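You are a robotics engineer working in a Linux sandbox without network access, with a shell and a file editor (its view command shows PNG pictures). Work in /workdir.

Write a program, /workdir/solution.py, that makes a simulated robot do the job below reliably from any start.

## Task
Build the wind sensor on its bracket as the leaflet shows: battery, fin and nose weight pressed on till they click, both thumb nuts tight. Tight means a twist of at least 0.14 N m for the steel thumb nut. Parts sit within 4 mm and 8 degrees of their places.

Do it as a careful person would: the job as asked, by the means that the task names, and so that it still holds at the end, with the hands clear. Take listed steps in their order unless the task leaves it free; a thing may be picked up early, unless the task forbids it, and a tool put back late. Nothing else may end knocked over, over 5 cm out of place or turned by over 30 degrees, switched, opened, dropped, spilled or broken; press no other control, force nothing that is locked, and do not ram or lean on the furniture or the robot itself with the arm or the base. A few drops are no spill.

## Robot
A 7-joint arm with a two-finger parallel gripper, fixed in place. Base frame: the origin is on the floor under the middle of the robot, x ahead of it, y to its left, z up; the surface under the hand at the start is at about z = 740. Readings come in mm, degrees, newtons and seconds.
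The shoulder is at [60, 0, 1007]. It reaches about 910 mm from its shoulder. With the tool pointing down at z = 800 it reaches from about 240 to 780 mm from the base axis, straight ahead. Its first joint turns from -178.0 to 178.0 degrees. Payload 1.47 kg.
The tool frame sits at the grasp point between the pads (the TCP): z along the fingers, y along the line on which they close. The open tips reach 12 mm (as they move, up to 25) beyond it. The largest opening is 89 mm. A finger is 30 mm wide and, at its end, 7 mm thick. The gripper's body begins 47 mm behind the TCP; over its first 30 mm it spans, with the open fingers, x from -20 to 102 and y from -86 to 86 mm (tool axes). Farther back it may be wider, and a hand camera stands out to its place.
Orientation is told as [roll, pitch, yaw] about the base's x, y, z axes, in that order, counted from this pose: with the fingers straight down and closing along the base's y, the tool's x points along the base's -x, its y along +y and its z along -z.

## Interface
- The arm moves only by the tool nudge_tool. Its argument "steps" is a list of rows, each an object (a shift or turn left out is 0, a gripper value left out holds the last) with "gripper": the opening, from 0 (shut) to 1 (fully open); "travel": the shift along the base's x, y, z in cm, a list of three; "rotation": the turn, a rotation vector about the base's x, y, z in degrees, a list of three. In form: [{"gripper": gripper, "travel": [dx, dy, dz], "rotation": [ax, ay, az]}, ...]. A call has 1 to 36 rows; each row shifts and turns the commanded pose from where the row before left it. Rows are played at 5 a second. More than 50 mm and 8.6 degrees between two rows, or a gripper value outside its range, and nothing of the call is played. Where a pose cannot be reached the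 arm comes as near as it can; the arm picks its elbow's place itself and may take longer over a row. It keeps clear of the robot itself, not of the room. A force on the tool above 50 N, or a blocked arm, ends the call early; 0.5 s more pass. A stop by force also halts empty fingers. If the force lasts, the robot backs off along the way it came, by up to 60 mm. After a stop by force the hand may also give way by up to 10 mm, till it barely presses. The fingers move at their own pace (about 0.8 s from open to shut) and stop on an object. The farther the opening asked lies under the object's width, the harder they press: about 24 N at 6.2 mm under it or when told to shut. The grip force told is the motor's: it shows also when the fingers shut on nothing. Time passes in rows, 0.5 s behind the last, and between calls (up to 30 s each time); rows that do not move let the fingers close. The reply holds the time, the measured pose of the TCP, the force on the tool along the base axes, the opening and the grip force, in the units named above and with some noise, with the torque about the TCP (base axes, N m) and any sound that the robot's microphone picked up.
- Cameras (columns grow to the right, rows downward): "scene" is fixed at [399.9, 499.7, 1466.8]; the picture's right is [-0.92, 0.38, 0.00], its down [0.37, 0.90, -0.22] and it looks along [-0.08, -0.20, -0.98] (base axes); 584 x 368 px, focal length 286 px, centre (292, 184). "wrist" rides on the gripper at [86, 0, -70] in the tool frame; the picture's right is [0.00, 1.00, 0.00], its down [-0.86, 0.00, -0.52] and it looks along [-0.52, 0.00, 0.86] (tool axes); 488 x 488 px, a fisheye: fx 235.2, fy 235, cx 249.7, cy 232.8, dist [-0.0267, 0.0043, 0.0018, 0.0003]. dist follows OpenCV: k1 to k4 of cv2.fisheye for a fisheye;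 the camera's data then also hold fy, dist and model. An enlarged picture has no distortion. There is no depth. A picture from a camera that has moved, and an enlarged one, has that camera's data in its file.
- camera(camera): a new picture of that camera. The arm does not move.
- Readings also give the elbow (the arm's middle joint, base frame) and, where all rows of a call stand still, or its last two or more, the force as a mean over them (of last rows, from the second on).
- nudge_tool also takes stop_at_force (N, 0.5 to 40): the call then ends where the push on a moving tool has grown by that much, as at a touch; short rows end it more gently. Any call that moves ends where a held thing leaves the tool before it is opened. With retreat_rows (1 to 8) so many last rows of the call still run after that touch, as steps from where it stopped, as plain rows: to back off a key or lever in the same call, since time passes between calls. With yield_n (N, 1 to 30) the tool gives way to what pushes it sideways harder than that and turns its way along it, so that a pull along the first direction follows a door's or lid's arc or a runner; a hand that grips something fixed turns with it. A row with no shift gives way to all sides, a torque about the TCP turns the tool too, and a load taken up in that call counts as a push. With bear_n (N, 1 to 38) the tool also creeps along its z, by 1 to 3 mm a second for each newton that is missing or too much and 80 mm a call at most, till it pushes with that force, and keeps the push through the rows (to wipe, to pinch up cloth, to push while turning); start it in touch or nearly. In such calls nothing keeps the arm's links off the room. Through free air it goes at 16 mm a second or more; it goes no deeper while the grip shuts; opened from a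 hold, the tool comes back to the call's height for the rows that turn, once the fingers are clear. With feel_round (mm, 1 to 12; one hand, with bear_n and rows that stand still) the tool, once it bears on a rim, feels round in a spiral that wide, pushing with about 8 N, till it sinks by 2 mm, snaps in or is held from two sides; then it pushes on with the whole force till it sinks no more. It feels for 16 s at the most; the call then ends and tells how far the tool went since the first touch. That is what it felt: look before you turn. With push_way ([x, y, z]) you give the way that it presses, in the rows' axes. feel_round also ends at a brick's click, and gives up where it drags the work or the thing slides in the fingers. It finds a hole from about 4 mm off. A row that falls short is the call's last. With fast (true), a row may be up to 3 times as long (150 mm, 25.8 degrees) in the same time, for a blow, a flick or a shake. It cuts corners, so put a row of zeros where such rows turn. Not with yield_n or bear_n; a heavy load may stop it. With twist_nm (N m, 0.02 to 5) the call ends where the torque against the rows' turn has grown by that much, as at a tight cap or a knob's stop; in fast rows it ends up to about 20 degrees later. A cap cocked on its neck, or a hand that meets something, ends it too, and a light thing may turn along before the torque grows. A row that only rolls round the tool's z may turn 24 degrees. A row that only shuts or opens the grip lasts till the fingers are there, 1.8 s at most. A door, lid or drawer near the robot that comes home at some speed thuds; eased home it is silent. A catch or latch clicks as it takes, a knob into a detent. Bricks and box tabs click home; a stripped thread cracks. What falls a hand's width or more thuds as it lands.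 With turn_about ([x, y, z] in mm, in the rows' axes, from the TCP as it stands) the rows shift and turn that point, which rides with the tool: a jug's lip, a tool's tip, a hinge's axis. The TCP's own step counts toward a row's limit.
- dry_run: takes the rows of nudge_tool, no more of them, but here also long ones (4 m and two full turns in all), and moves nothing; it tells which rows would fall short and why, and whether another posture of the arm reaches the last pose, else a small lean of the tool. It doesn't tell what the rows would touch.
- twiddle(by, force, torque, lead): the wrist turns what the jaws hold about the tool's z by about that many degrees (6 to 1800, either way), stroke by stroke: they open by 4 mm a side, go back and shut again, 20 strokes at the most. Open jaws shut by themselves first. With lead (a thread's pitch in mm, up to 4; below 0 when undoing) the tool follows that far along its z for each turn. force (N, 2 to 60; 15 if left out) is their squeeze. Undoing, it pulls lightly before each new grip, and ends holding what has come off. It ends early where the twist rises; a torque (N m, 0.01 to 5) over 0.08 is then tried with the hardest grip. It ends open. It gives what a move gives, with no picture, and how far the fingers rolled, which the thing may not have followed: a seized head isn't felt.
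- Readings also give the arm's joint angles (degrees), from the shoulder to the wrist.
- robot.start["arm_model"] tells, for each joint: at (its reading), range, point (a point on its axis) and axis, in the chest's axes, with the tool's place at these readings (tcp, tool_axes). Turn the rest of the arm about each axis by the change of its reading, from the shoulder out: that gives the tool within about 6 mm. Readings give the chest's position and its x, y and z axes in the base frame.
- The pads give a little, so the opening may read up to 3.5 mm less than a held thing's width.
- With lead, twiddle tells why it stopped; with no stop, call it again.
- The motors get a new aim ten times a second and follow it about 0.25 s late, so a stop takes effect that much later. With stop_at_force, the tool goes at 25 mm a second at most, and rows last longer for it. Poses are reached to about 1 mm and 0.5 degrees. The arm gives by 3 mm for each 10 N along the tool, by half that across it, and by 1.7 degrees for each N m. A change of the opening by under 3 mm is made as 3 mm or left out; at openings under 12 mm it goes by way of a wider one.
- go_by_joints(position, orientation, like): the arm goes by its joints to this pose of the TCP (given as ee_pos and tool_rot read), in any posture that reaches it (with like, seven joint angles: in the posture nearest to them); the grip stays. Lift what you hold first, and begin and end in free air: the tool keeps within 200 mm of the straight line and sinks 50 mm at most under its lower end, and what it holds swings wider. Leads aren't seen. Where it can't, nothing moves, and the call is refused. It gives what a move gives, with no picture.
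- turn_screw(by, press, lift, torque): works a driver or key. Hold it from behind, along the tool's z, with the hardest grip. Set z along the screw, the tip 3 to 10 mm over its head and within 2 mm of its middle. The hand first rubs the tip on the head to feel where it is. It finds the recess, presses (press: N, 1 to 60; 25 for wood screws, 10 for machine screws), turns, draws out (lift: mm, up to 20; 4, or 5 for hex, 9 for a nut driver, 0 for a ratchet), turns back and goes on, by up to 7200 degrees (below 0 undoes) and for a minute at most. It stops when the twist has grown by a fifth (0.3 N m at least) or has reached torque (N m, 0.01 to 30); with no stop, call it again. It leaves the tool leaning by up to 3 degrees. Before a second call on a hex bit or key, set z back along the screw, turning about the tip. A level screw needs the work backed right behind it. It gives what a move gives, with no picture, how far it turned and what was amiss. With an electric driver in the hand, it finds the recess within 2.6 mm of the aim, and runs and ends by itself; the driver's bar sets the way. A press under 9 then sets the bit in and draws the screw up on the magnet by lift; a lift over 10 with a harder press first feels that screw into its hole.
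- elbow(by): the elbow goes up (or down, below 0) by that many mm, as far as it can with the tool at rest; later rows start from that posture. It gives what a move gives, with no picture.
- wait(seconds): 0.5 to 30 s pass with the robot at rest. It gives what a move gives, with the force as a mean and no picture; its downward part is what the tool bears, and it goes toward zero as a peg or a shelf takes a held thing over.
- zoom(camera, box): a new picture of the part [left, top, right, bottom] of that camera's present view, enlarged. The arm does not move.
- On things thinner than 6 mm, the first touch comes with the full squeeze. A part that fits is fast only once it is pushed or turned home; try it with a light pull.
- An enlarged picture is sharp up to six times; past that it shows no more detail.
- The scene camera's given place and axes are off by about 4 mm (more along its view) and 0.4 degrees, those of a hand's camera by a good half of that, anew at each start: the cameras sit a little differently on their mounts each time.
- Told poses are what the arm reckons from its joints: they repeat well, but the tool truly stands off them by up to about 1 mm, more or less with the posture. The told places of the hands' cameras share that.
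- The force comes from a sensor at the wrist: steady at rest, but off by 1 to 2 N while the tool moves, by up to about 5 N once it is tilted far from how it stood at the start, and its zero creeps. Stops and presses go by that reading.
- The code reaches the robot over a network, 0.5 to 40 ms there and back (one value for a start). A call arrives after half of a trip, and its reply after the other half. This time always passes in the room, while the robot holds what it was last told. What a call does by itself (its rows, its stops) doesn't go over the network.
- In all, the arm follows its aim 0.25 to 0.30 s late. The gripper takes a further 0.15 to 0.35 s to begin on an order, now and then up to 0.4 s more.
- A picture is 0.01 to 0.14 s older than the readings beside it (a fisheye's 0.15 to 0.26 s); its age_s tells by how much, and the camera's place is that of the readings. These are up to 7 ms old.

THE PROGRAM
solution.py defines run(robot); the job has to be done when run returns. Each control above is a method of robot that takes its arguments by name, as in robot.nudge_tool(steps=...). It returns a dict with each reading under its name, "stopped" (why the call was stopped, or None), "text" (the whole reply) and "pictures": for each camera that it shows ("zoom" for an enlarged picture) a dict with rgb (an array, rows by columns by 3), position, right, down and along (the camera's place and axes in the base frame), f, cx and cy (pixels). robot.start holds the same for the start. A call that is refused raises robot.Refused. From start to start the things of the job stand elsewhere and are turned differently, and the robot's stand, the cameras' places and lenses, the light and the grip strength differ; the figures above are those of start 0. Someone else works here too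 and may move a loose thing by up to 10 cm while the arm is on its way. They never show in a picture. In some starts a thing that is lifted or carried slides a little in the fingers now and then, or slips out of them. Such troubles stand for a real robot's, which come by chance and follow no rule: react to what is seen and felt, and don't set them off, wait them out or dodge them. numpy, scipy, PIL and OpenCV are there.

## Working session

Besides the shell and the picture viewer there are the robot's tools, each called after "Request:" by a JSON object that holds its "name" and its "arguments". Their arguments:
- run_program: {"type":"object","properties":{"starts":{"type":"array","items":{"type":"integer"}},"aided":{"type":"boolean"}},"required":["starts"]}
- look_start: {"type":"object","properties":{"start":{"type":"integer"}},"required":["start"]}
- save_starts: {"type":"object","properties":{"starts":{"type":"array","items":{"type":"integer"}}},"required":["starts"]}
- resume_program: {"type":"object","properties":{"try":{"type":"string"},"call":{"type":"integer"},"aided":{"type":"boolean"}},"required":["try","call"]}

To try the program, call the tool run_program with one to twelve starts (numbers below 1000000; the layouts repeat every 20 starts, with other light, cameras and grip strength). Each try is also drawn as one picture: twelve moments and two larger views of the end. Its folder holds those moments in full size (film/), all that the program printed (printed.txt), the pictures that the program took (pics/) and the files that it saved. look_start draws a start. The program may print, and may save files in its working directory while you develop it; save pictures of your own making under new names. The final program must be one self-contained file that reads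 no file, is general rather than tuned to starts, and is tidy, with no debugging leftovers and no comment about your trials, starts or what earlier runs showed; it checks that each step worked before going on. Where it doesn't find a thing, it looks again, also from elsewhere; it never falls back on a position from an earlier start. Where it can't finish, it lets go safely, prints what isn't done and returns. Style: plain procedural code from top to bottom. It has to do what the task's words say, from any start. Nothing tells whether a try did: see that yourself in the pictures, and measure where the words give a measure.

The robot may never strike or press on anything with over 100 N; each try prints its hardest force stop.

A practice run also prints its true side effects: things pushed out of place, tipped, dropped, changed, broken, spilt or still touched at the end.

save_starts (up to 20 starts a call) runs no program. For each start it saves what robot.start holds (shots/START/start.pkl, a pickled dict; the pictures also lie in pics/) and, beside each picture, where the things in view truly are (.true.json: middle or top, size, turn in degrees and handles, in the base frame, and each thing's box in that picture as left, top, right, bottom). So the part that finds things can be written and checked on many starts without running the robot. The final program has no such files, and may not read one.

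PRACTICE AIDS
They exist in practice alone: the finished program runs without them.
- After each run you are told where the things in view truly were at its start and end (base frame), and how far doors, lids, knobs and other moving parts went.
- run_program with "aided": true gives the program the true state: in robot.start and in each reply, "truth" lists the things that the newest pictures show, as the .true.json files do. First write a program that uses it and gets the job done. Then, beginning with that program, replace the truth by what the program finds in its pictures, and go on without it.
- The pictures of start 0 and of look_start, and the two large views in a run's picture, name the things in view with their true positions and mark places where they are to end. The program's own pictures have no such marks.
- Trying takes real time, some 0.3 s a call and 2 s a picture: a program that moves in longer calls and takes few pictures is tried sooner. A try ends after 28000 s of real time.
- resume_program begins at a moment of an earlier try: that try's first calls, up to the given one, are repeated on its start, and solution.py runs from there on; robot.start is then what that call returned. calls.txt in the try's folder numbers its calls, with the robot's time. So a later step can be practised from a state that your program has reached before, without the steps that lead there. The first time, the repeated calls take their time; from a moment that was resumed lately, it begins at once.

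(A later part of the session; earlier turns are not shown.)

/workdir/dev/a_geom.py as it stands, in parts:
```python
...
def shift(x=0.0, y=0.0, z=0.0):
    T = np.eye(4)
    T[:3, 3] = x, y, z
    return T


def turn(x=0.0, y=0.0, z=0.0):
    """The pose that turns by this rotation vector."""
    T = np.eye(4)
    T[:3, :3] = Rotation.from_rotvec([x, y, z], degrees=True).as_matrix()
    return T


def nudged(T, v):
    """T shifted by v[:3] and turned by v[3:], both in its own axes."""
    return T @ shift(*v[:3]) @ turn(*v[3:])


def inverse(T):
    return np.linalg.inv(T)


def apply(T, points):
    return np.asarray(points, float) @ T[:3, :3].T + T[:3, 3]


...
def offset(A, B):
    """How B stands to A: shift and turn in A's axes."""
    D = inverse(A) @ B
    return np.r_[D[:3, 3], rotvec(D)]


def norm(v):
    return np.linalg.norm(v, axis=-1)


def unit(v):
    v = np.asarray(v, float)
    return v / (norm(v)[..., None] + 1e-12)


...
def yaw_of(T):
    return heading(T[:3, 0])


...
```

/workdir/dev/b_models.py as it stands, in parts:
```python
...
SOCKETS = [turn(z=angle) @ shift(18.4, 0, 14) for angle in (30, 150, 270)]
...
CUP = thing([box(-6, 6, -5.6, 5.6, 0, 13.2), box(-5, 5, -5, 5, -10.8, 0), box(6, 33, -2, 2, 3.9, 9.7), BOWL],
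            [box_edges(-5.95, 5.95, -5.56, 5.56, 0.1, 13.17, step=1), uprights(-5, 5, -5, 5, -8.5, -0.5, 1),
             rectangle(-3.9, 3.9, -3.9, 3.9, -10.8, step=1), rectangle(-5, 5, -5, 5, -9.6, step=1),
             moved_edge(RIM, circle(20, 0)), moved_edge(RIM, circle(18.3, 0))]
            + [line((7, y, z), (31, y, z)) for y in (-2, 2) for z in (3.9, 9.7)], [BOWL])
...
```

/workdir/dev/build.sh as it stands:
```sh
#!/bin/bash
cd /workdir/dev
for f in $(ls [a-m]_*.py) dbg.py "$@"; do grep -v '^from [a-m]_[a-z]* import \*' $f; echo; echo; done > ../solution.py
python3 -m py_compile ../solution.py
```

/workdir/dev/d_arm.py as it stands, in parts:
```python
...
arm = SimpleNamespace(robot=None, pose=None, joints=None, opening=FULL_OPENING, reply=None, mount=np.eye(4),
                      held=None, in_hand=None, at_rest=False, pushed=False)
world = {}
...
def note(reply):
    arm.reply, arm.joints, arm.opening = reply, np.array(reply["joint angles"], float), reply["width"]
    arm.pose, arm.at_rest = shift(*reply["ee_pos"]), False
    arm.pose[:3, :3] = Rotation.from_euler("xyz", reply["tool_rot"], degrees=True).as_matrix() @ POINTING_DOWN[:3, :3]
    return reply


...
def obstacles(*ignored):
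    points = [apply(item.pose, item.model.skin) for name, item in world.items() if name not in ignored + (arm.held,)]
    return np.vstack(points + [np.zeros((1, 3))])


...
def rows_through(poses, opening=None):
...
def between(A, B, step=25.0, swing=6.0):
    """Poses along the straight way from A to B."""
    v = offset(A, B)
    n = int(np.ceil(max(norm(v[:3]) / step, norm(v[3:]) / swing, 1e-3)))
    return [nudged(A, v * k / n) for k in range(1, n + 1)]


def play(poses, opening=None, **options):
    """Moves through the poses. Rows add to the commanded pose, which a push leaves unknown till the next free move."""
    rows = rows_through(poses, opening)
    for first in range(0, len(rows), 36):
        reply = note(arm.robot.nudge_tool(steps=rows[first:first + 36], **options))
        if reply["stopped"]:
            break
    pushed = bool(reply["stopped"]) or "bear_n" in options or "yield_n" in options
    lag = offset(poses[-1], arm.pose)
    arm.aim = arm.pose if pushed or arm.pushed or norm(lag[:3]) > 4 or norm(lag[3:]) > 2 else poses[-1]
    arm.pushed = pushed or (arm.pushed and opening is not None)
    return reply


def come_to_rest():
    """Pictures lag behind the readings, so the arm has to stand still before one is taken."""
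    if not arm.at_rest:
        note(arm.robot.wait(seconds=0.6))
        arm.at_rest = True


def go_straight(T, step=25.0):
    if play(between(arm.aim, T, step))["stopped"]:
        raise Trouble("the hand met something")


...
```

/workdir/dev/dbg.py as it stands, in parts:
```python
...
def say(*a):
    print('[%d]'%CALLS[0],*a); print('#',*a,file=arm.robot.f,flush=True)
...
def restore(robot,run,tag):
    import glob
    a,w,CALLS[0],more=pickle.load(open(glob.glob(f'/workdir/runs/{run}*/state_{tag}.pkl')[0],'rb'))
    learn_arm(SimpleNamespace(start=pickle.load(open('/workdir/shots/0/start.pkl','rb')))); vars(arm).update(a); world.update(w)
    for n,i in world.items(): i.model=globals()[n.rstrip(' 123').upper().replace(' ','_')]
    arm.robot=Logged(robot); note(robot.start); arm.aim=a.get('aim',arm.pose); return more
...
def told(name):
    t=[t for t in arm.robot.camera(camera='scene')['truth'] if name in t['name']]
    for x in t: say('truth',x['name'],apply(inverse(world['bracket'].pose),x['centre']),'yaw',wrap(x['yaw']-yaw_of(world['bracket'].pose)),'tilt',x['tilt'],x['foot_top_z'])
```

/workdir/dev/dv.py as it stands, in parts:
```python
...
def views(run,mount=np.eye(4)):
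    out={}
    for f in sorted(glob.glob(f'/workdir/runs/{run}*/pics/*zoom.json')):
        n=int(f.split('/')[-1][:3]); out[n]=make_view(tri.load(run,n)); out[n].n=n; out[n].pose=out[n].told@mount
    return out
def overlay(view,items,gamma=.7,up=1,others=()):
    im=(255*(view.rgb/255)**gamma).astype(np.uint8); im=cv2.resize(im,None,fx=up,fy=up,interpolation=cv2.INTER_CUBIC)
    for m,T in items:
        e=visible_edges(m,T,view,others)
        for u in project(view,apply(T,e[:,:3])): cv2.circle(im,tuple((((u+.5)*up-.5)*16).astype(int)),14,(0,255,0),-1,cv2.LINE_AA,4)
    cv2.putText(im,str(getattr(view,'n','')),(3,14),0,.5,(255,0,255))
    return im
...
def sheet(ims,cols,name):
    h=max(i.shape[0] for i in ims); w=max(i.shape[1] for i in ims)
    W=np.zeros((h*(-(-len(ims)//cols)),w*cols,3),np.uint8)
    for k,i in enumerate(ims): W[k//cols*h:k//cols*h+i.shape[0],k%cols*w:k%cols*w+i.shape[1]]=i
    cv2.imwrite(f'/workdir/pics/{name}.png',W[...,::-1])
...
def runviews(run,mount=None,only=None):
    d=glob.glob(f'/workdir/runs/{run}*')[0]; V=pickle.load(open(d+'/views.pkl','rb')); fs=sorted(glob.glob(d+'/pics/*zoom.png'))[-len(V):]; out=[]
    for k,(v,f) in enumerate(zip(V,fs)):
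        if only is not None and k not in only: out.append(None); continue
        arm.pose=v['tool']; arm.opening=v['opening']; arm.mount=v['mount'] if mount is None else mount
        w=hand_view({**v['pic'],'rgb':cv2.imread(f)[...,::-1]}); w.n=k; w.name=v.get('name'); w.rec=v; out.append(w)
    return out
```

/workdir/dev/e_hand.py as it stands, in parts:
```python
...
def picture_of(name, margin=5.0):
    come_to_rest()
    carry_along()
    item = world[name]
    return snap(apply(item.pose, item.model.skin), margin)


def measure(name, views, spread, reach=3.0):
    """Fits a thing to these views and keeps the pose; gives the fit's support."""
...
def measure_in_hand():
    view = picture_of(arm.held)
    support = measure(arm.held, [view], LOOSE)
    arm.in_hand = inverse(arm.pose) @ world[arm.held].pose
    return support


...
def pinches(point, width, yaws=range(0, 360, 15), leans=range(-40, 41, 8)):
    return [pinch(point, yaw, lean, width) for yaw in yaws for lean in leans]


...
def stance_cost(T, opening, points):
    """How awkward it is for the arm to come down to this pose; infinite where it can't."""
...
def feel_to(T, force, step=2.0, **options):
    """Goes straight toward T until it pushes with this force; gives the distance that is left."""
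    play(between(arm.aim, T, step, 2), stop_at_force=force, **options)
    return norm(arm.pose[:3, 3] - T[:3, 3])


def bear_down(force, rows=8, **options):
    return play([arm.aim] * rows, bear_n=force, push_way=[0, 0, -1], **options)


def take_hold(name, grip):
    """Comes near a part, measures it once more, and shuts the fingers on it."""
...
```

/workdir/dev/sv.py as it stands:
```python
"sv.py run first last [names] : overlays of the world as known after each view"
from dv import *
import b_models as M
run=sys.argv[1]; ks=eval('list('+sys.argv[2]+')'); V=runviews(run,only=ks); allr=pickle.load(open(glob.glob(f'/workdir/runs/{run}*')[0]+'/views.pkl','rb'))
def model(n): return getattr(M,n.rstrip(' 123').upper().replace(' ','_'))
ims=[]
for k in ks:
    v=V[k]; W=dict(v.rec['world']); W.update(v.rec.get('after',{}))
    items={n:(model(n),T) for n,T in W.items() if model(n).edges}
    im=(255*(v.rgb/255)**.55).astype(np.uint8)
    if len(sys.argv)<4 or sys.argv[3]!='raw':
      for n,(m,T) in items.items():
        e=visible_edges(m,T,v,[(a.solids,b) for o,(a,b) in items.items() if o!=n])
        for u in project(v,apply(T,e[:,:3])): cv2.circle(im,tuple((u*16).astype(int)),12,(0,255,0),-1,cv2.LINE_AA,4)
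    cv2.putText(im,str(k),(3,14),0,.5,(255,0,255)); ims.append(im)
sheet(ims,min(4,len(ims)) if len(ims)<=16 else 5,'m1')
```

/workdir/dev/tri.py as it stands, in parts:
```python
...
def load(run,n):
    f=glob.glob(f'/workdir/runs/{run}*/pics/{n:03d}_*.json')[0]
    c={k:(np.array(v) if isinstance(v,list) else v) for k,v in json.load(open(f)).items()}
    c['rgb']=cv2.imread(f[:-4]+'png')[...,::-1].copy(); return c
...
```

```bash
cd /workdir; cat runs/017*/printed.txt | cut -c1-220
```

```text
[203] measure cup 1 [0] [-0.67 -1.12 -0.19 -0.68 -0.19  1.82] support 0.95
[210] measure hub [1] [-0.58 -0.41  0.69 -0.3   0.44  0.68] support 0.89
[211] measure cup 1 [2] [ 0.25 -0.14 -0.82  0.28 -0.04  1.14] support 0.96
[211] seated [-0.01 -0.14 -1.77  0.4   3.7   0.07]
[212] [-0.34  0.21 -0.  ]
[214] measure cup 1 [3] [ 0.76  0.16 -0.64  0.16 -0.21 -0.29] support 0.96
[215] measure hub [4] [-0.52 -0.33 -0.37 -0.12 -0.06 -0.45] support 0.96
[216] truth rotor hub [-120.21    0.62   81.7 ] yaw -45.5 tilt 0 [808.0, 836.0]
[220] (0, 0) 0 [-0.73 -0.28 10.83 -0.07  0.1   0.16] -> [-0.35 -0.05  8.13] [ 0.34 -0.2   0.3 ] False
[225] (0.5, 0) 0 [ 0.44 -0.05 13.03 -0.07  0.1   0.16] -> [0.32 0.48 7.63] [ 0.25 -0.15  2.5 ] False
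[230] (1, 0) 0 [ 1.21  0.07 14.13 -0.07  0.1   0.16] -> [1.13 0.47 7.43] [ 0.19 -0.46  0.6 ] False
[235] (1.5, 0) 0 [ 1.09  0.26 14.53 -0.07  0.1   0.16] -> [ 1.56 -0.37  7.53] [ 0.1   0.17 -0.  ] False
[240] (2, 0) 0 [ 1.85  0.74 13.93 -0.07  0.1   0.16] -> [2.41 0.28 7.83] [ 0.09 -0.05  0.2 ] False
[245] (3, 0) 0 [ 2.27  0.49 15.03 -0.07  0.1   0.16] -> [2.99 0.36 8.54] [-0.24 -0.21  0.2 ] False
[250] (-0.5, 0) 0 [ 0.09  0.24 15.73 -0.07  0.1  -0.34] -> [-0.63 -0.04  8.73] [0.48 0.42 1.5 ] False
[255] (-1, 0) 0 [-0.32  0.13 15.33 -0.07  0.1  -0.34] -> [-0.63  0.55  8.92] [ 0.14  0.03 -0.2 ] False
[260] (-1.5, 0) 0 [-1.23 -0.02 15.32 -0.07  0.1  -0.34] -> [-1.64  0.22  9.42] [0.15 0.26 1.  ] False
[265] (0, 0.5) 0 [ 0.4   0.75 15.73 -0.07  0.1  -0.34] -> [0.43 0.96 9.43] [-0.07  0.27 -0.2 ] False
[268] measure hub [5] [ 0.07 -0.27 -0.11 -0.08  0.   -0.71] support 0.96
[272] (0, 1) 0 [ 0.38  1.22 16.36  0.    0.05 -0.13] -> [0.35 1.71 9.45] [0.14 0.04 0.1 ] False
[275] measure hub [6] [ 0.03  0.18 -0.1  -0.01 -0.01 -0.03] support 0.97
[279] (0, 1.5) 0 [-0.18  1.92 16.75  0.01  0.05 -0.1 ] -> [-0.16  1.92 10.65] [-0.   0.   0.1] False
[282] measure hub [7] [-0.03 -0.1   0.02 -0.01  0.    0.02] support 0.96
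[286] (0, 2) 0 [ 0.21  1.69 13.34  0.02  0.05 -0.12] -> [-0.11  2.11  8.84] [-0.29 -0.3   0.1 ] False
[289] measure hub [8] [ 0.13  0.32  0.07 -0.03 -0.02  1.69] support 0.96
[293] (0, 0) 2 [-0.01  0.32 12.87  0.04  0.05  2.  ] -> [0.09 0.26 8.07] [0.55 0.13 0.4 ] False
[296] measure hub [9] [-0.04 -0.23  0.08  0.   -0.02  1.72] support 0.96
[300] (0, 0) 4 [ 0.08 -0.48 13.39  0.03  0.07  4.08] -> [0.51 0.25 7.87] [1.94 0.03 0.81] False
[303] measure hub [10] [ 0.02 -0.11 -0.01 -0.01  0.    0.65] support 0.95
[307] (0, 0) -2 [-0.04 -0.42 12.68 -0.05 -0.03 -1.77] -> [ 0.2  -0.09  8.18] [ 0.64  0.05 -0.1 ] False
[310] measure hub [11] [ 0.09  0.09 -0.24 -0.    0.02 -1.65] support 0.95
[314] (0, 0) -4 [ 0.51  1.2  13.73 -0.04 -0.05 -4.02] -> [0.5  0.48 8.04] [ 0.08 -0.41  2.5 ] False
[317] measure hub [12] [-0.18  0.26  0.16  0.03 -0.02  0.25] support 0.95
[318] measure cup 1 [13] [-0.38  0.34  0.47 -0.73  0.33 -0.56] support 0.94
```

```bash
cd /workdir/dev; python3 - <<'E'
s=open('d_arm.py').read()
a=s.index('def play'); b=s.index('def come_to_rest')
s=s[:a]+'''def play(poses, opening=None, **options):
    """Moves through the poses. Rows add to the commanded pose, which is never far from the measured one."""
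    rows = rows_through(poses, opening)
    for first in range(0, len(rows), 36):
        reply = note(arm.robot.nudge_tool(steps=rows[first:first + 36], **options))
        if reply["stopped"]:
            break
    lag = offset(arm.pose, poses[-1]).reshape(2, 3) * (not reply["stopped"] and "bear_n" not in options)
    arm.aim = nudged(arm.pose, (unit(lag) * np.minimum(norm(lag), [0.6, 0.4])[:, None]).ravel())
    return reply


'''+s[b:]
s=s.replace("at_rest=False, pushed=False)","at_rest=False)")
open('d_arm.py','w').write(s)
E
cat > e6.py <<'E'
def run(robot):
    restore(robot,'012','c0'); hub=world['hub']; name='cup 1'
    g=min(pinches((9,0,3),11.2,(0,180),(0,)),key=lambda g:stance_cost(world[name].pose@g.tool,24,obstacles(name)))
    take_hold(name,g); bear_down(5,5); come_to_rest(); z0=arm.pose[2,3]; say('seat z',z0,arm.reply['wrist_force'])
    arm.held,arm.in_hand=name,inverse(arm.pose)@world[name].pose
    seat=hub.pose@SOCKETS[0]; rel=lambda:offset(seat,arm.pose@arm.in_hand); say('seated',rel())
    def F(): return np.array(arm.reply['wrist_force'])@seat[:3,:3]
    go_straight(shift(z=35)@arm.aim,2); say(F()); measure_in_hand(); measure('hub',[picture_of('hub')],(1.5,1.5,1.5,.5,.5,4)); told('hub')
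    for off,yaw in [((x,0),0) for x in (0,1,2,3,4,-1,-2,-3)]+[((0,y),0) for y in (1,2,3,-2)]+[((0,0),a) for a in (3,-3)]:
        seat=hub.pose@SOCKETS[0]
        for _ in range(2): go_straight(seat@shift(*off,13)@turn(z=yaw)@inverse(arm.in_hand),6)
        come_to_rest(); f0=F(); r0=rel()
        feel_to(shift(z=-15)@arm.aim,3,.7); come_to_rest()
        say(off,yaw,r0,'->',rel()[:3],'%.1f'%(arm.pose[2,3]-z0),F()-f0)
        go_straight(shift(z=15-rel()[2])@arm.aim,3)
        if off[1] or yaw: measure('hub',[picture_of('hub')],(1.5,1.5,1.5,.5,.5,4))
    measure_in_hand()
E
./build.sh e6.py
```

```text
(no output)
```

Request:
{"name": "resume_program", "arguments": {"try": "012_start0", "call": 197, "aided": true}}

```text
start 0: the program ran to its end; ended at 392 s after 113 calls; force stops 0; side effects: wind cup is still touched; picture: runs/018_start0/film.png
truly, at the start (base frame, mm): bearing middle [510.0, 454.0, 751.0], turned 117.0 degrees; bearing middle [226.0, 513.0, 751.0], turned 125.0 degrees; rotor hub middle [455.0, 277.0, 754.0], turned -60.0 degrees; wind cup middle [151.0, 577.0, 748.0], turned 162.0 degrees; wind cup middle [407.0, 495.0, 748.0], turned 66.0 degrees; wind cup middle [621.0, 453.0, 748.0], turned -95.0 degrees; vane arm middle [658.0, 277.0, 754.0], turned -69.0 degrees; tail fin middle [776.0, 158.0, 787.0], turned -53.0 degrees; nose weight middle [857.0, 192.0, 751.0], turned 146.0 degrees; sensor battery middle [540.0, 229.0, 756.0], turned 139.0 degrees; steel thumb nut middle [287.0, 284.0, 748.0], turned -112.0 degrees; steel thumb nut middle [340.0, 366.0, 748.0], turned 37.0 degrees; cup stand middle [289.0, 571.0, 752.0], turned -45.0 degrees
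truly, at the end (base frame, mm): bearing middle [616.0, 262.0, 831.0], turned 86.0 degrees; rotor hub middle [446.0, 431.0, 822.0], turned -89.0 degrees; wind cup middle [476.0, 389.0, 845.0], turned -60.0 degrees; wind cup middle [407.0, 495.0, 748.0], turned 66.0 degrees; wind cup middle [621.0, 453.0, 748.0], turned -95.0 degrees; vane arm middle [658.0, 277.0, 754.0], turned -69.0 degrees; tail fin middle [776.0, 158.0, 787.0], turned -53.0 degrees; nose weight middle [857.0, 192.0, 751.0], turned 146.0 degrees; sensor battery middle [530.0, 347.0, 798.0], turned -45.0 degrees; steel thumb nut middle [287.0, 284.0, 748.0], turned -112.0 degrees; steel thumb nut middle [340.0, 366.0, 748.0], turned 37.0 degrees; cup stand middle [289.0, 571.0, 752.0], turned -45.0 degrees; leaflet middle [709.0, 602.0, 873.0], turned -40.0 degrees; fin stand middle [772.0, 163.0, 748.0], turned -53.0 degrees
[203] measure cup 1 [0] [-0.58 -1.14 -0.13 -0.66 -0.18  1.82] support 0.96
[208] seat z 849.3 [-1.6, -1.5, 5.2]
[208] seated [-0.7   0.15 -0.36  0.04  4.28 -0.38]
[209] [-0.45  0.03  0.  ]
[211] measure cup 1 [1] [ 0.28  0.39 -1.01 -0.18 -0.06  0.5 ] support 0.96
[212] measure hub [2] [-0.83 -0.78  0.38 -0.33  0.2   0.2 ] support 0.96
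[213] truth rotor hub [-120.21    0.62   81.7 ] yaw -45.5 tilt 0 [808.0, 836.0]
[218] (0, 0) 0 [-0.3   0.24 12.43 -0.06  0.39 -0.15] -> [-0.22  0.18  7.93] 10.2 [ 0.02  0.22 -0.  ]
[224] (1, 0) 0 [ 0.77 -0.49 12.37  0.24 -0.02 -0.15] -> [ 0.5   0.22 -1.53] 0.8 [ 0.23 -0.59  2.9 ]
[230] (2, 0) 0 [ 1.77 -0.38 12.67  0.24 -0.02 -0.15] -> [1.83 1.08 7.97] 10.3 [0.  0.  0.3]
[236] (3, 0) 0 [ 3.37  0.22 13.52 -0.16 -0.31  0.35] -> [ 2.46 -0.22  8.47] 10.8 [-1.34  0.1   0.9 ]
[242] (4, 0) 0 [ 4.11  0.78 12.65 -0.06 -0.11 -0.15] -> [4.64 0.1  9.55] 11.9 [-0.26  0.15  0.4 ]
[248] (-1, 0) 0 [-1.11 -0.87 13.2   0.34  0.18 -0.25] -> [-0.6  -0.02  8.9 ] 11.2 [ 0.19  0.12 -0.1 ]
[254] (-2, 0) 0 [-2.58  0.05 12.75 -0.06 -0.11  0.25] -> [-1.4  -0.4   9.44] 11.8 [1.54 0.24 0.5 ]
[260] (-3, 0) 0 [-3.77 -0.32 13.26 -0.06 -0.11 -0.25] -> [-3.07  0.07  9.76] 12.1 [0.12 0.4  0.2 ]
[266] (0, 1) 0 [ 0.1   0.72 12.98  0.14  0.09  0.15] -> [0.01 0.76 7.88] 10.2 [ 0.12 -0.19  0.  ]
[269] measure hub [3] [ 0.09  0.03 -0.37 -0.14  0.08  0.54] support 0.96
[274] (0, 2) 0 [ 0.08  2.2  13.36 -0.07  0.35  0.11] -> [-0.06  2.52  9.46] 11.3 [-0.05 -0.09 -0.1 ]
[277] measure hub [4] [-0.55  0.51  0.42 -0.04  0.04  1.61] support 0.96
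[282] (0, 3) 0 [-0.39  3.03 13.05 -0.16 -0.3  -0.3 ] -> [-0.3   3.42  9.87] 12.2 [-0.   0.   0.4]
[285] measure hub [5] [ 0.14 -0.17 -0.34 -0.02  0.06  0.23] support 0.95
[290] (0, -2) 0 [ 0.05 -1.94 12.97  0.22 -0.06  0.18] -> [ 0.15 -1.64  8.57] 10.5 [0.19 0.11 0.4 ]
[293] measure hub [6] [ 0.74 -0.25  0.04 -0.01 -0.04 -0.68] support 0.97
[298] (0, 0) 3 [ 0.48 -0.87 12.57 -0.15 -0.34  3.06] -> [ 0.07 -0.02 -1.02] 1.0 [0.   0.94 2.  ]
[301] measure hub [7] [ 0.39  0.11  0.2   0.02 -0.01  0.33] support 0.97
[306] (0, 0) -3 [ 0.31 -0.16 12.58 -0.16 -0.22 -2.86] -> [ 0.43  0.14 -1.32] 0.9 [-0.17  0.11  0.5 ]
[309] measure hub [8] [-0.19 -0.15 -0.22 -0.01  0.04 -1.11] support 0.96
[310] measure cup 1 [9] [ 0.26 -0.29 -0.26  0.61  0.    0.53] support 0.91
```

```bash
cd /workdir; head -14 runs/018*/printed.txt | cut -c1-220
```

```text
[203] measure cup 1 [0] [-0.58 -1.14 -0.13 -0.66 -0.18  1.82] support 0.96
[208] seat z 849.3 [-1.6, -1.5, 5.2]
[208] seated [-0.7   0.15 -0.36  0.04  4.28 -0.38]
[209] [-0.45  0.03  0.  ]
[211] measure cup 1 [1] [ 0.28  0.39 -1.01 -0.18 -0.06  0.5 ] support 0.96
[212] measure hub [2] [-0.83 -0.78  0.38 -0.33  0.2   0.2 ] support 0.96
[213] truth rotor hub [-120.21    0.62   81.7 ] yaw -45.5 tilt 0 [808.0, 836.0]
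[218] (0, 0) 0 [-0.3   0.24 12.43 -0.06  0.39 -0.15] -> [-0.22  0.18  7.93] 10.2 [ 0.02  0.22 -0.  ]
[224] (1, 0) 0 [ 0.77 -0.49 12.37  0.24 -0.02 -0.15] -> [ 0.5   0.22 -1.53] 0.8 [ 0.23 -0.59  2.9 ]
[230] (2, 0) 0 [ 1.77 -0.38 12.67  0.24 -0.02 -0.15] -> [1.83 1.08 7.97] 10.3 [0.  0.  0.3]
[236] (3, 0) 0 [ 3.37  0.22 13.52 -0.16 -0.31  0.35] -> [ 2.46 -0.22  8.47] 10.8 [-1.34  0.1   0.9 ]
[242] (4, 0) 0 [ 4.11  0.78 12.65 -0.06 -0.11 -0.15] -> [4.64 0.1  9.55] 11.9 [-0.26  0.15  0.4 ]
[248] (-1, 0) 0 [-1.11 -0.87 13.2   0.34  0.18 -0.25] -> [-0.6  -0.02  8.9 ] 11.2 [ 0.19  0.12 -0.1 ]
[254] (-2, 0) 0 [-2.58  0.05 12.75 -0.06 -0.11  0.25] -> [-1.4  -0.4   9.44] 11.8 [1.54 0.24 0.5 ]
```

```bash
cd /workdir/dev; cat > e6.py <<'E'
def run(robot):
    restore(robot,'014','h1'); hub=world['hub']; seat=hub.pose@SOCKETS[2]; rel=lambda:offset(seat,arm.pose@arm.in_hand)
    def F(): return np.array(arm.reply['wrist_force'])@seat[:3,:3]
    go_straight(shift(z=60)@arm.aim); v1=picture_of('hub'); measure('hub',[v1],(1.5,1.5,1.5,.5,.5,4)); measure_in_hand(); seat=hub.pose@SOCKETS[2]
    go_straight(seat@shift(z=13)@inverse(arm.in_hand),10); measure_in_hand(); measure('hub',[v1,picture_of('hub')],(1.5,1.5,1.5,.5,.5,4)); seat=hub.pose@SOCKETS[2]
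    go_straight(seat@shift(3,0,12)@inverse(arm.in_hand),10); come_to_rest(); f0=F(); say(rel())
    bear_down(3,5); say(rel(),F()-f0)
    for dx in [-.8]*9+[.8]*9:
        play(between(arm.aim,shift(*seat[:3,0]*dx)@arm.aim,.41),bear_n=3,push_way=[0,0,-1]); say(rel(),F()-f0)
        if rel()[2]<5: break
    measure_in_hand(); picture_of('hub')
E
./build.sh e6.py
```

```text
(no output)
```

Request:
{"name": "resume_program", "arguments": {"try": "014_start0", "call": 232, "aided": true}}

```text
start 0: the program ran to its end; ended at 326 s after 32 calls; force stops 0; side effects: wind cup is still touched; picture: runs/019_start0/film.png
truly, at the start (base frame, mm): bearing middle [510.0, 454.0, 751.0], turned 117.0 degrees; bearing middle [226.0, 513.0, 751.0], turned 125.0 degrees; rotor hub middle [455.0, 277.0, 754.0], turned -60.0 degrees; wind cup middle [151.0, 577.0, 748.0], turned 162.0 degrees; wind cup middle [407.0, 495.0, 748.0], turned 66.0 degrees; wind cup middle [621.0, 453.0, 748.0], turned -95.0 degrees; vane arm middle [658.0, 277.0, 754.0], turned -69.0 degrees; tail fin middle [776.0, 158.0, 787.0], turned -53.0 degrees; nose weight middle [857.0, 192.0, 751.0], turned 146.0 degrees; sensor battery middle [540.0, 229.0, 756.0], turned 139.0 degrees; steel thumb nut middle [287.0, 284.0, 748.0], turned -112.0 degrees; steel thumb nut middle [340.0, 366.0, 748.0], turned 37.0 degrees; cup stand middle [289.0, 571.0, 752.0], turned -45.0 degrees
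truly, at the end (base frame, mm): bearing middle [616.0, 262.0, 831.0], turned 86.0 degrees; rotor hub middle [445.0, 431.0, 822.0], turned -45.0 degrees; wind cup middle [497.0, 423.0, 827.0], turned -15.0 degrees; wind cup middle [405.0, 386.0, 838.0], turned -136.0 degrees; wind cup middle [621.0, 453.0, 748.0], turned -95.0 degrees; vane arm middle [658.0, 277.0, 754.0], turned -69.0 degrees; tail fin middle [776.0, 158.0, 787.0], turned -53.0 degrees; nose weight middle [857.0, 192.0, 751.0], turned 146.0 degrees; sensor battery middle [530.0, 347.0, 798.0], turned -45.0 degrees; steel thumb nut middle [287.0, 284.0, 748.0], turned -112.0 degrees; steel thumb nut middle [340.0, 366.0, 748.0], turned 37.0 degrees; cup stand middle [289.0, 571.0, 752.0], turned -45.0 degrees; leaflet middle [709.0, 602.0, 873.0], turned -40.0 degrees
[235] measure hub [0] [ 0.2  -0.06 -0.34 -0.1  -0.07 -0.79] support 0.94
[236] measure cup 2 [1] [-0.25 -0.14  0.55 -5.63  1.04 -2.06] support 0.94
[239] measure cup 2 [2] [-0.02 -0.07 -0.18 -0.16 -0.1   0.06] support 0.94
[240] measure hub [0, 3] [-0.24 -0.23  0.07 -0.19  0.05  0.37] support 0.88
[242] [ 3.07  0.51 12.24  0.12  0.06 -0.07]
[243] [ 2.9   0.36  9.89  0.16  0.28 -0.06] [-0.56 -0.14  2.9 ]
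[244] [ 2.96  0.43  9.85  0.23  0.4  -0.06] [-0.06 -0.21  3.5 ]
[245] [ 1.38  0.05  9.4   0.16  0.28 -0.16] [ 0.71 -0.14  3.4 ]
[246] [ 0.72  0.72  9.34  0.09  0.15 -0.07] [ 0.   -0.56  1.7 ]
[247] [-0.1   0.69  9.2   0.16  0.28 -0.16] [ 0.57 -0.14  2.9 ]
[248] [-0.94  0.69  9.44  0.09  0.15 -0.17] [0.36 0.07 1.7 ]
[249] [-1.66  0.27  9.37  0.26  0.3  -0.16] [ 0.78 -0.21  3.3 ]
[250] [-2.86  0.2   9.41  0.16  0.28 -0.16] [0.71 0.   3.4 ]
[251] [-4.09  0.59  8.45  0.09  0.15 -0.07] [-0.49 -0.07  1.7 ]
[252] [-4.2   0.84  8.31  0.16  0.28 -0.16] [-0.28  0.    2.5 ]
[253] [-4.24  0.87  8.21  0.16  0.28 -0.06] [-0.56  0.15  2.9 ]
[254] [-3.77  0.8   8.66  0.2   0.5  -0.06] [-2.54  0.44  3.41]
[255] [-3.69  0.73  8.76  0.2   0.5  -0.06] [-3.67  0.44  3.21]
[256] [-3.56  0.58  8.96  0.2   0.5   0.14] [-5.44  0.51  2.81]
[257] [-3.1   0.41  9.45  0.18  0.59  0.04] [-5.93  0.59  2.91]
[258] [-2.08  0.65  9.68  0.08  0.57  0.13] [-5.86  0.23  2.71]
[259] [ 1.23  0.19  9.56  0.23  0.4  -0.16] [-0.7   0.29  3.3 ]
[260] [ 1.83  0.43  9.49  0.13  0.37 -0.06] [-0.7  -0.13  3.5 ]
[261] [ 3.36  0.61  9.28  0.13  0.37 -0.16] [-0.91  0.36  3.2 ]
[263] measure cup 2 [4] [-0.3   0.18  0.46 -0.12  0.37 -0.16] support 0.93
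```

```bash
cd /workdir/dev; cat > t13.py <<'E'
from dv import *
V=pickle.load(open('/workdir/runs/019_start0/views.pkl','rb'))
for v in V:
    W=v['world']; print('cup2',apply(W['cup 2'],[33,5.5,7]),yaw_of(W['cup 2']),'hub',W['hub'][:3,3],yaw_of(W['hub']),'tool',v['tool'][:3,3],[ (t['centre'],t['yaw']) for t in v['truth'] if t['name'] in('wind cup','rotor hub')])
V=pickle.load(open('/workdir/runs/014_start0/views.pkl','rb'))
for v in V:
    W=v['world']; print('cup2',apply(W['cup 2'],[33,5.5,7]),yaw_of(W['cup 2']),'tool',v['tool'][:3,3],[ (t['centre'],t['yaw']) for t in v['truth'] if t['name'] in('wind cup',)])
E
python3 t13.py; python3 sv.py 019 'range(0,6)'
```

```text
cup2 [413.03 390.87 901.53] -134.22829452388225 hub [445.02 431.51 807.79] -44.41456603267759 tool [372.4 391.4 900.9] [([445.0, 431.0, 822.0], -45.0), ([496.0, 423.0, 827.0], -15.0), ([407.0, 389.0, 901.0], -137.0), ([621.0, 453.0, 748.0], -95.0)]
cup2 [413.03 390.87 901.53] -134.22829452388225 hub [445.12 431.32 807.45] -45.207105655139934 tool [372.4 391.4 900.9] [([445.0, 431.0, 822.0], -45.0), ([496.0, 423.0, 827.0], -15.0), ([407.0, 389.0, 901.0], -137.0), ([621.0, 453.0, 748.0], -95.0)]
cup2 [412.5  391.05 842.  ] -134.9648782981144 hub [445.12 431.32 807.45] -45.207105655139934 tool [372.5 390.1 839.5] [([445.0, 431.0, 822.0], -45.0), ([496.0, 423.0, 827.0], -15.0), ([407.0, 389.0, 842.0], -136.0), ([621.0, 453.0, 748.0], -95.0)]
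cup2 [412.51 391.09 841.87] -134.90890411185228 hub [445.12 431.32 807.45] -45.207105655139934 tool [372.5 390.1 839.5] [([445.0, 431.0, 822.0], -45.0), ([496.0, 423.0, 827.0], -15.0), ([407.0, 389.0, 842.0], -136.0), ([621.0, 453.0, 748.0], -95.0)]
cup2 [410.31 388.41 837.73] -135.00478274950962 hub [444.79 431.33 807.52] -44.840685240911945 tool [370.3 387.5 835.2] [([445.0, 431.0, 822.0], -45.0), ([497.0, 423.0, 827.0], -15.0), ([405.0, 386.0, 838.0], -136.0), ([621.0, 453.0, 748.0], -95.0)]
cup2 [410.55 388.51 837.97] -135.16672919946976 hub [444.79 431.33 807.52] -44.840685240911945 tool [370.3 387.5 835.2] [([445.0, 431.0, 822.0], -45.0), ([497.0, 423.0, 827.0], -15.0), ([405.0, 386.0, 838.0], -136.0), ([621.0, 453.0, 748.0], -95.0)]
cup2 [407. 495. 748.] 66.0 tool [461.8 403.  890.3] [([476.0, 390.0, 827.0], -60.0), ([407.0, 495.0, 748.0], 66.0), ([621.0, 453.0, 748.0], -95.0)]
cup2 [407. 495. 748.] 66.0 tool [473.6 423.6 885.1] [([496.0, 423.0, 827.0], -15.0), ([407.0, 495.0, 748.0], 66.0), ([621.0, 453.0, 748.0], -95.0)]
cup2 [407. 495. 748.] 66.0 tool [415.8 514.5 819. ] [([496.0, 423.0, 827.0], -15.0), ([407.0, 495.0, 748.0], 66.0), ([621.0, 453.0, 748.0], -95.0)]
cup2 [405.74 495.23 768.33] 66.0876318902498 tool [413.5 511.6 799.5] [([496.0, 423.0, 827.0], -15.0), ([406.0, 495.0, 769.0], 65.0), ([621.0, 453.0, 748.0], -95.0)]
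cup2 [413.02 391.28 852.62] -134.3750172330826 tool [372.8 392.1 852.1] [([496.0, 423.0, 827.0], -15.0), ([408.0, 390.0, 852.0], -135.0), ([621.0, 453.0, 748.0], -95.0)]
cup2 [413.25 391.43 852.59] -134.41519390009873 tool [372.8 392.1 852.1] [([496.0, 423.0, 827.0], -15.0), ([408.0, 390.0, 852.0], -135.0), ([621.0, 453.0, 748.0], -95.0)]
cup2 [413.15 391.03 841.59] -134.41519390009873 tool [372.7 391.7 841.1] [([496.0, 423.0, 827.0], -15.0), ([408.0, 389.0, 841.0], -135.0), ([621.0, 453.0, 748.0], -95.0)]
cup2 [413.62 391.   837.68] -134.32856318194717 tool [373.  391.6 836.5] [([497.0, 423.0, 828.0], -15.0), ([408.0, 389.0, 837.0], -135.0), ([621.0, 453.0, 748.0], -95.0)]
cup2 [413.92 391.11 837.71] -134.20007970055073 tool [338.4 412.  834. ] [([498.0, 424.0, 826.0], -15.0), ([394.0, 364.0, 748.0], 159.0), ([621.0, 453.0, 748.0], -95.0)]
cup2 [416.   388.59 835.49] -129.75604263086413 tool [422.1 404.9 899.8] [([498.0, 424.0, 826.0], -15.0), ([394.0, 364.0, 748.0], 159.0), ([621.0, 453.0, 748.0], -95.0)]
```

View /workdir/pics/m1.png

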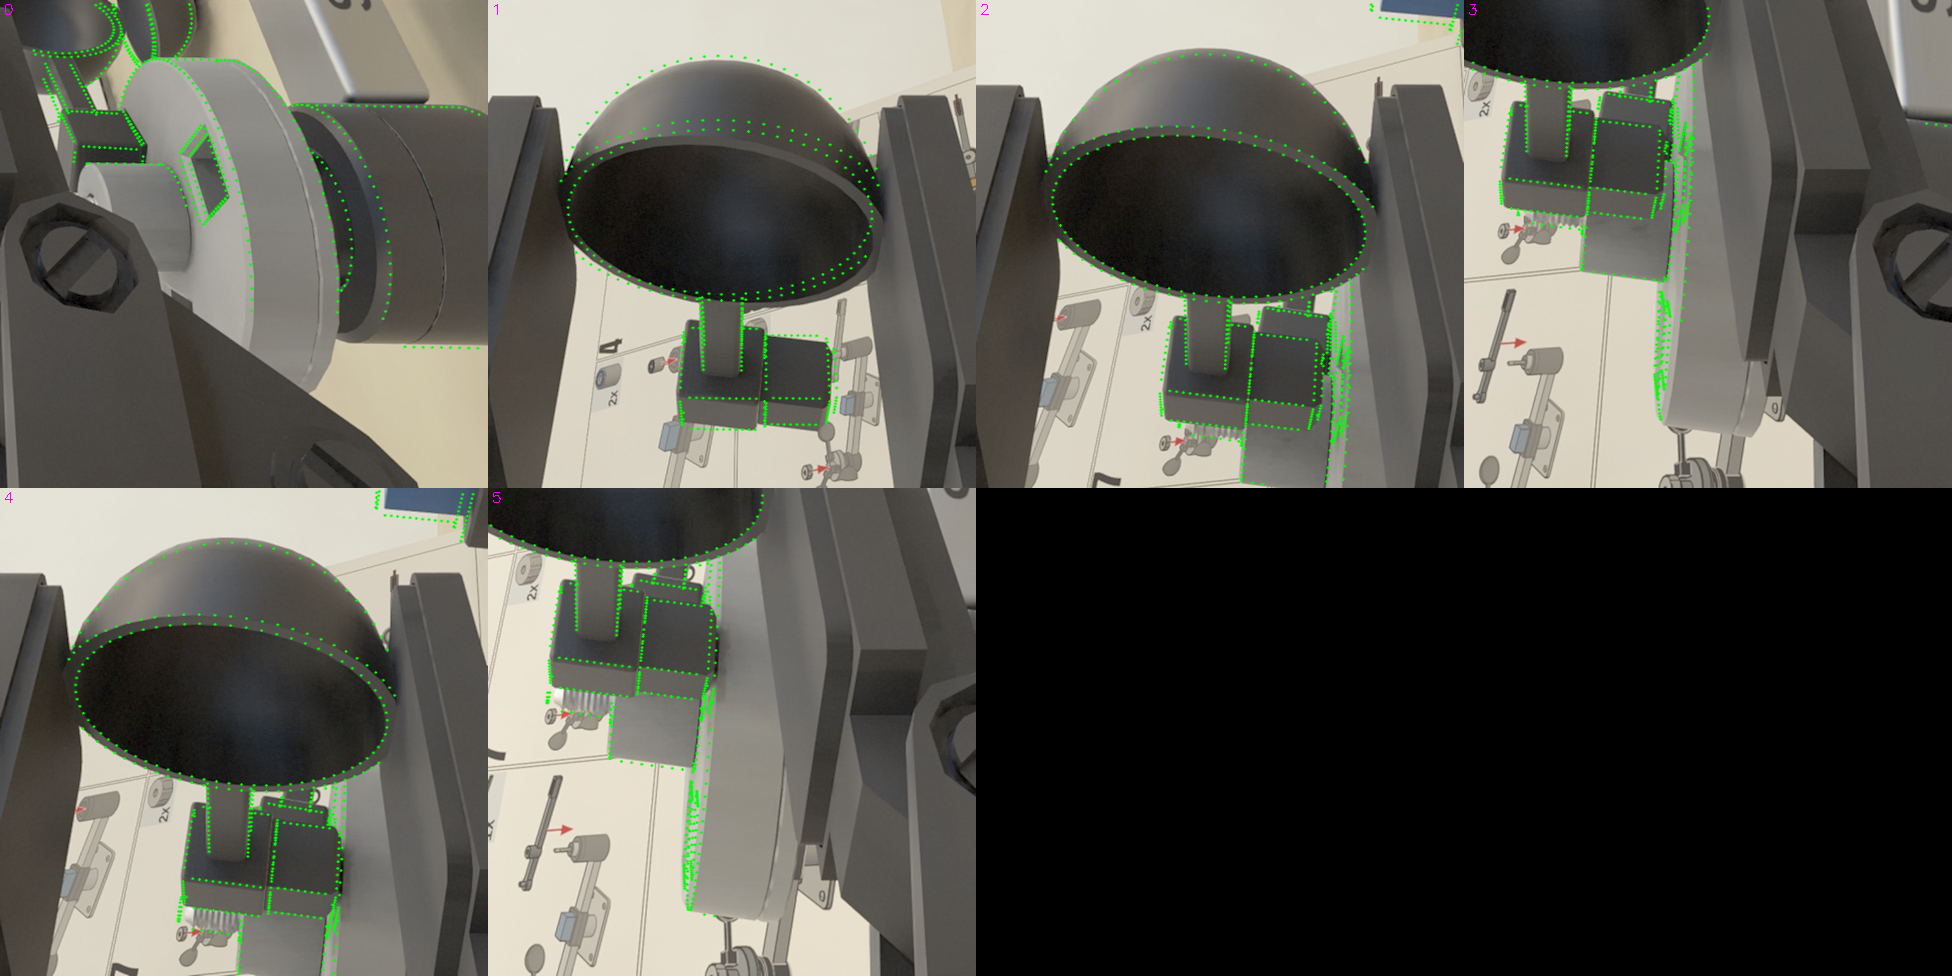

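```bash
cd /workdir/dev; cat > t13.py <<'E'
from pf import *
V=runviews('014',only=[2,3,4]); V2=runviews('012',only=[2,3,4,6,11,12])
ims=[]
for v,n in ((V[2],'cup 2'),(V[3],'cup 2'),(V2[2],'cup 1'),(V2[3],'cup 1')):
    T=v.rec['world'][n]; print(v.opening if hasattr(v,'opening') else v.rec['opening'],apply(inverse(T),v.pose[:3,3]),v.f)
    ims.append(overlay(v,[(CUP,T)],up=2,gamma=.5))
sheet(ims,2,'m1')
E
python3 t13.py
```

```text
53.2 [ 167.29 -104.72    5.1 ] 1163.8
38.1 [157.39 -65.43   4.77] 1018.5
52.1 [ -33.94 -131.02   31.17] 802.9
37.3 [-33.46 -86.7   22.88] 608.1
```

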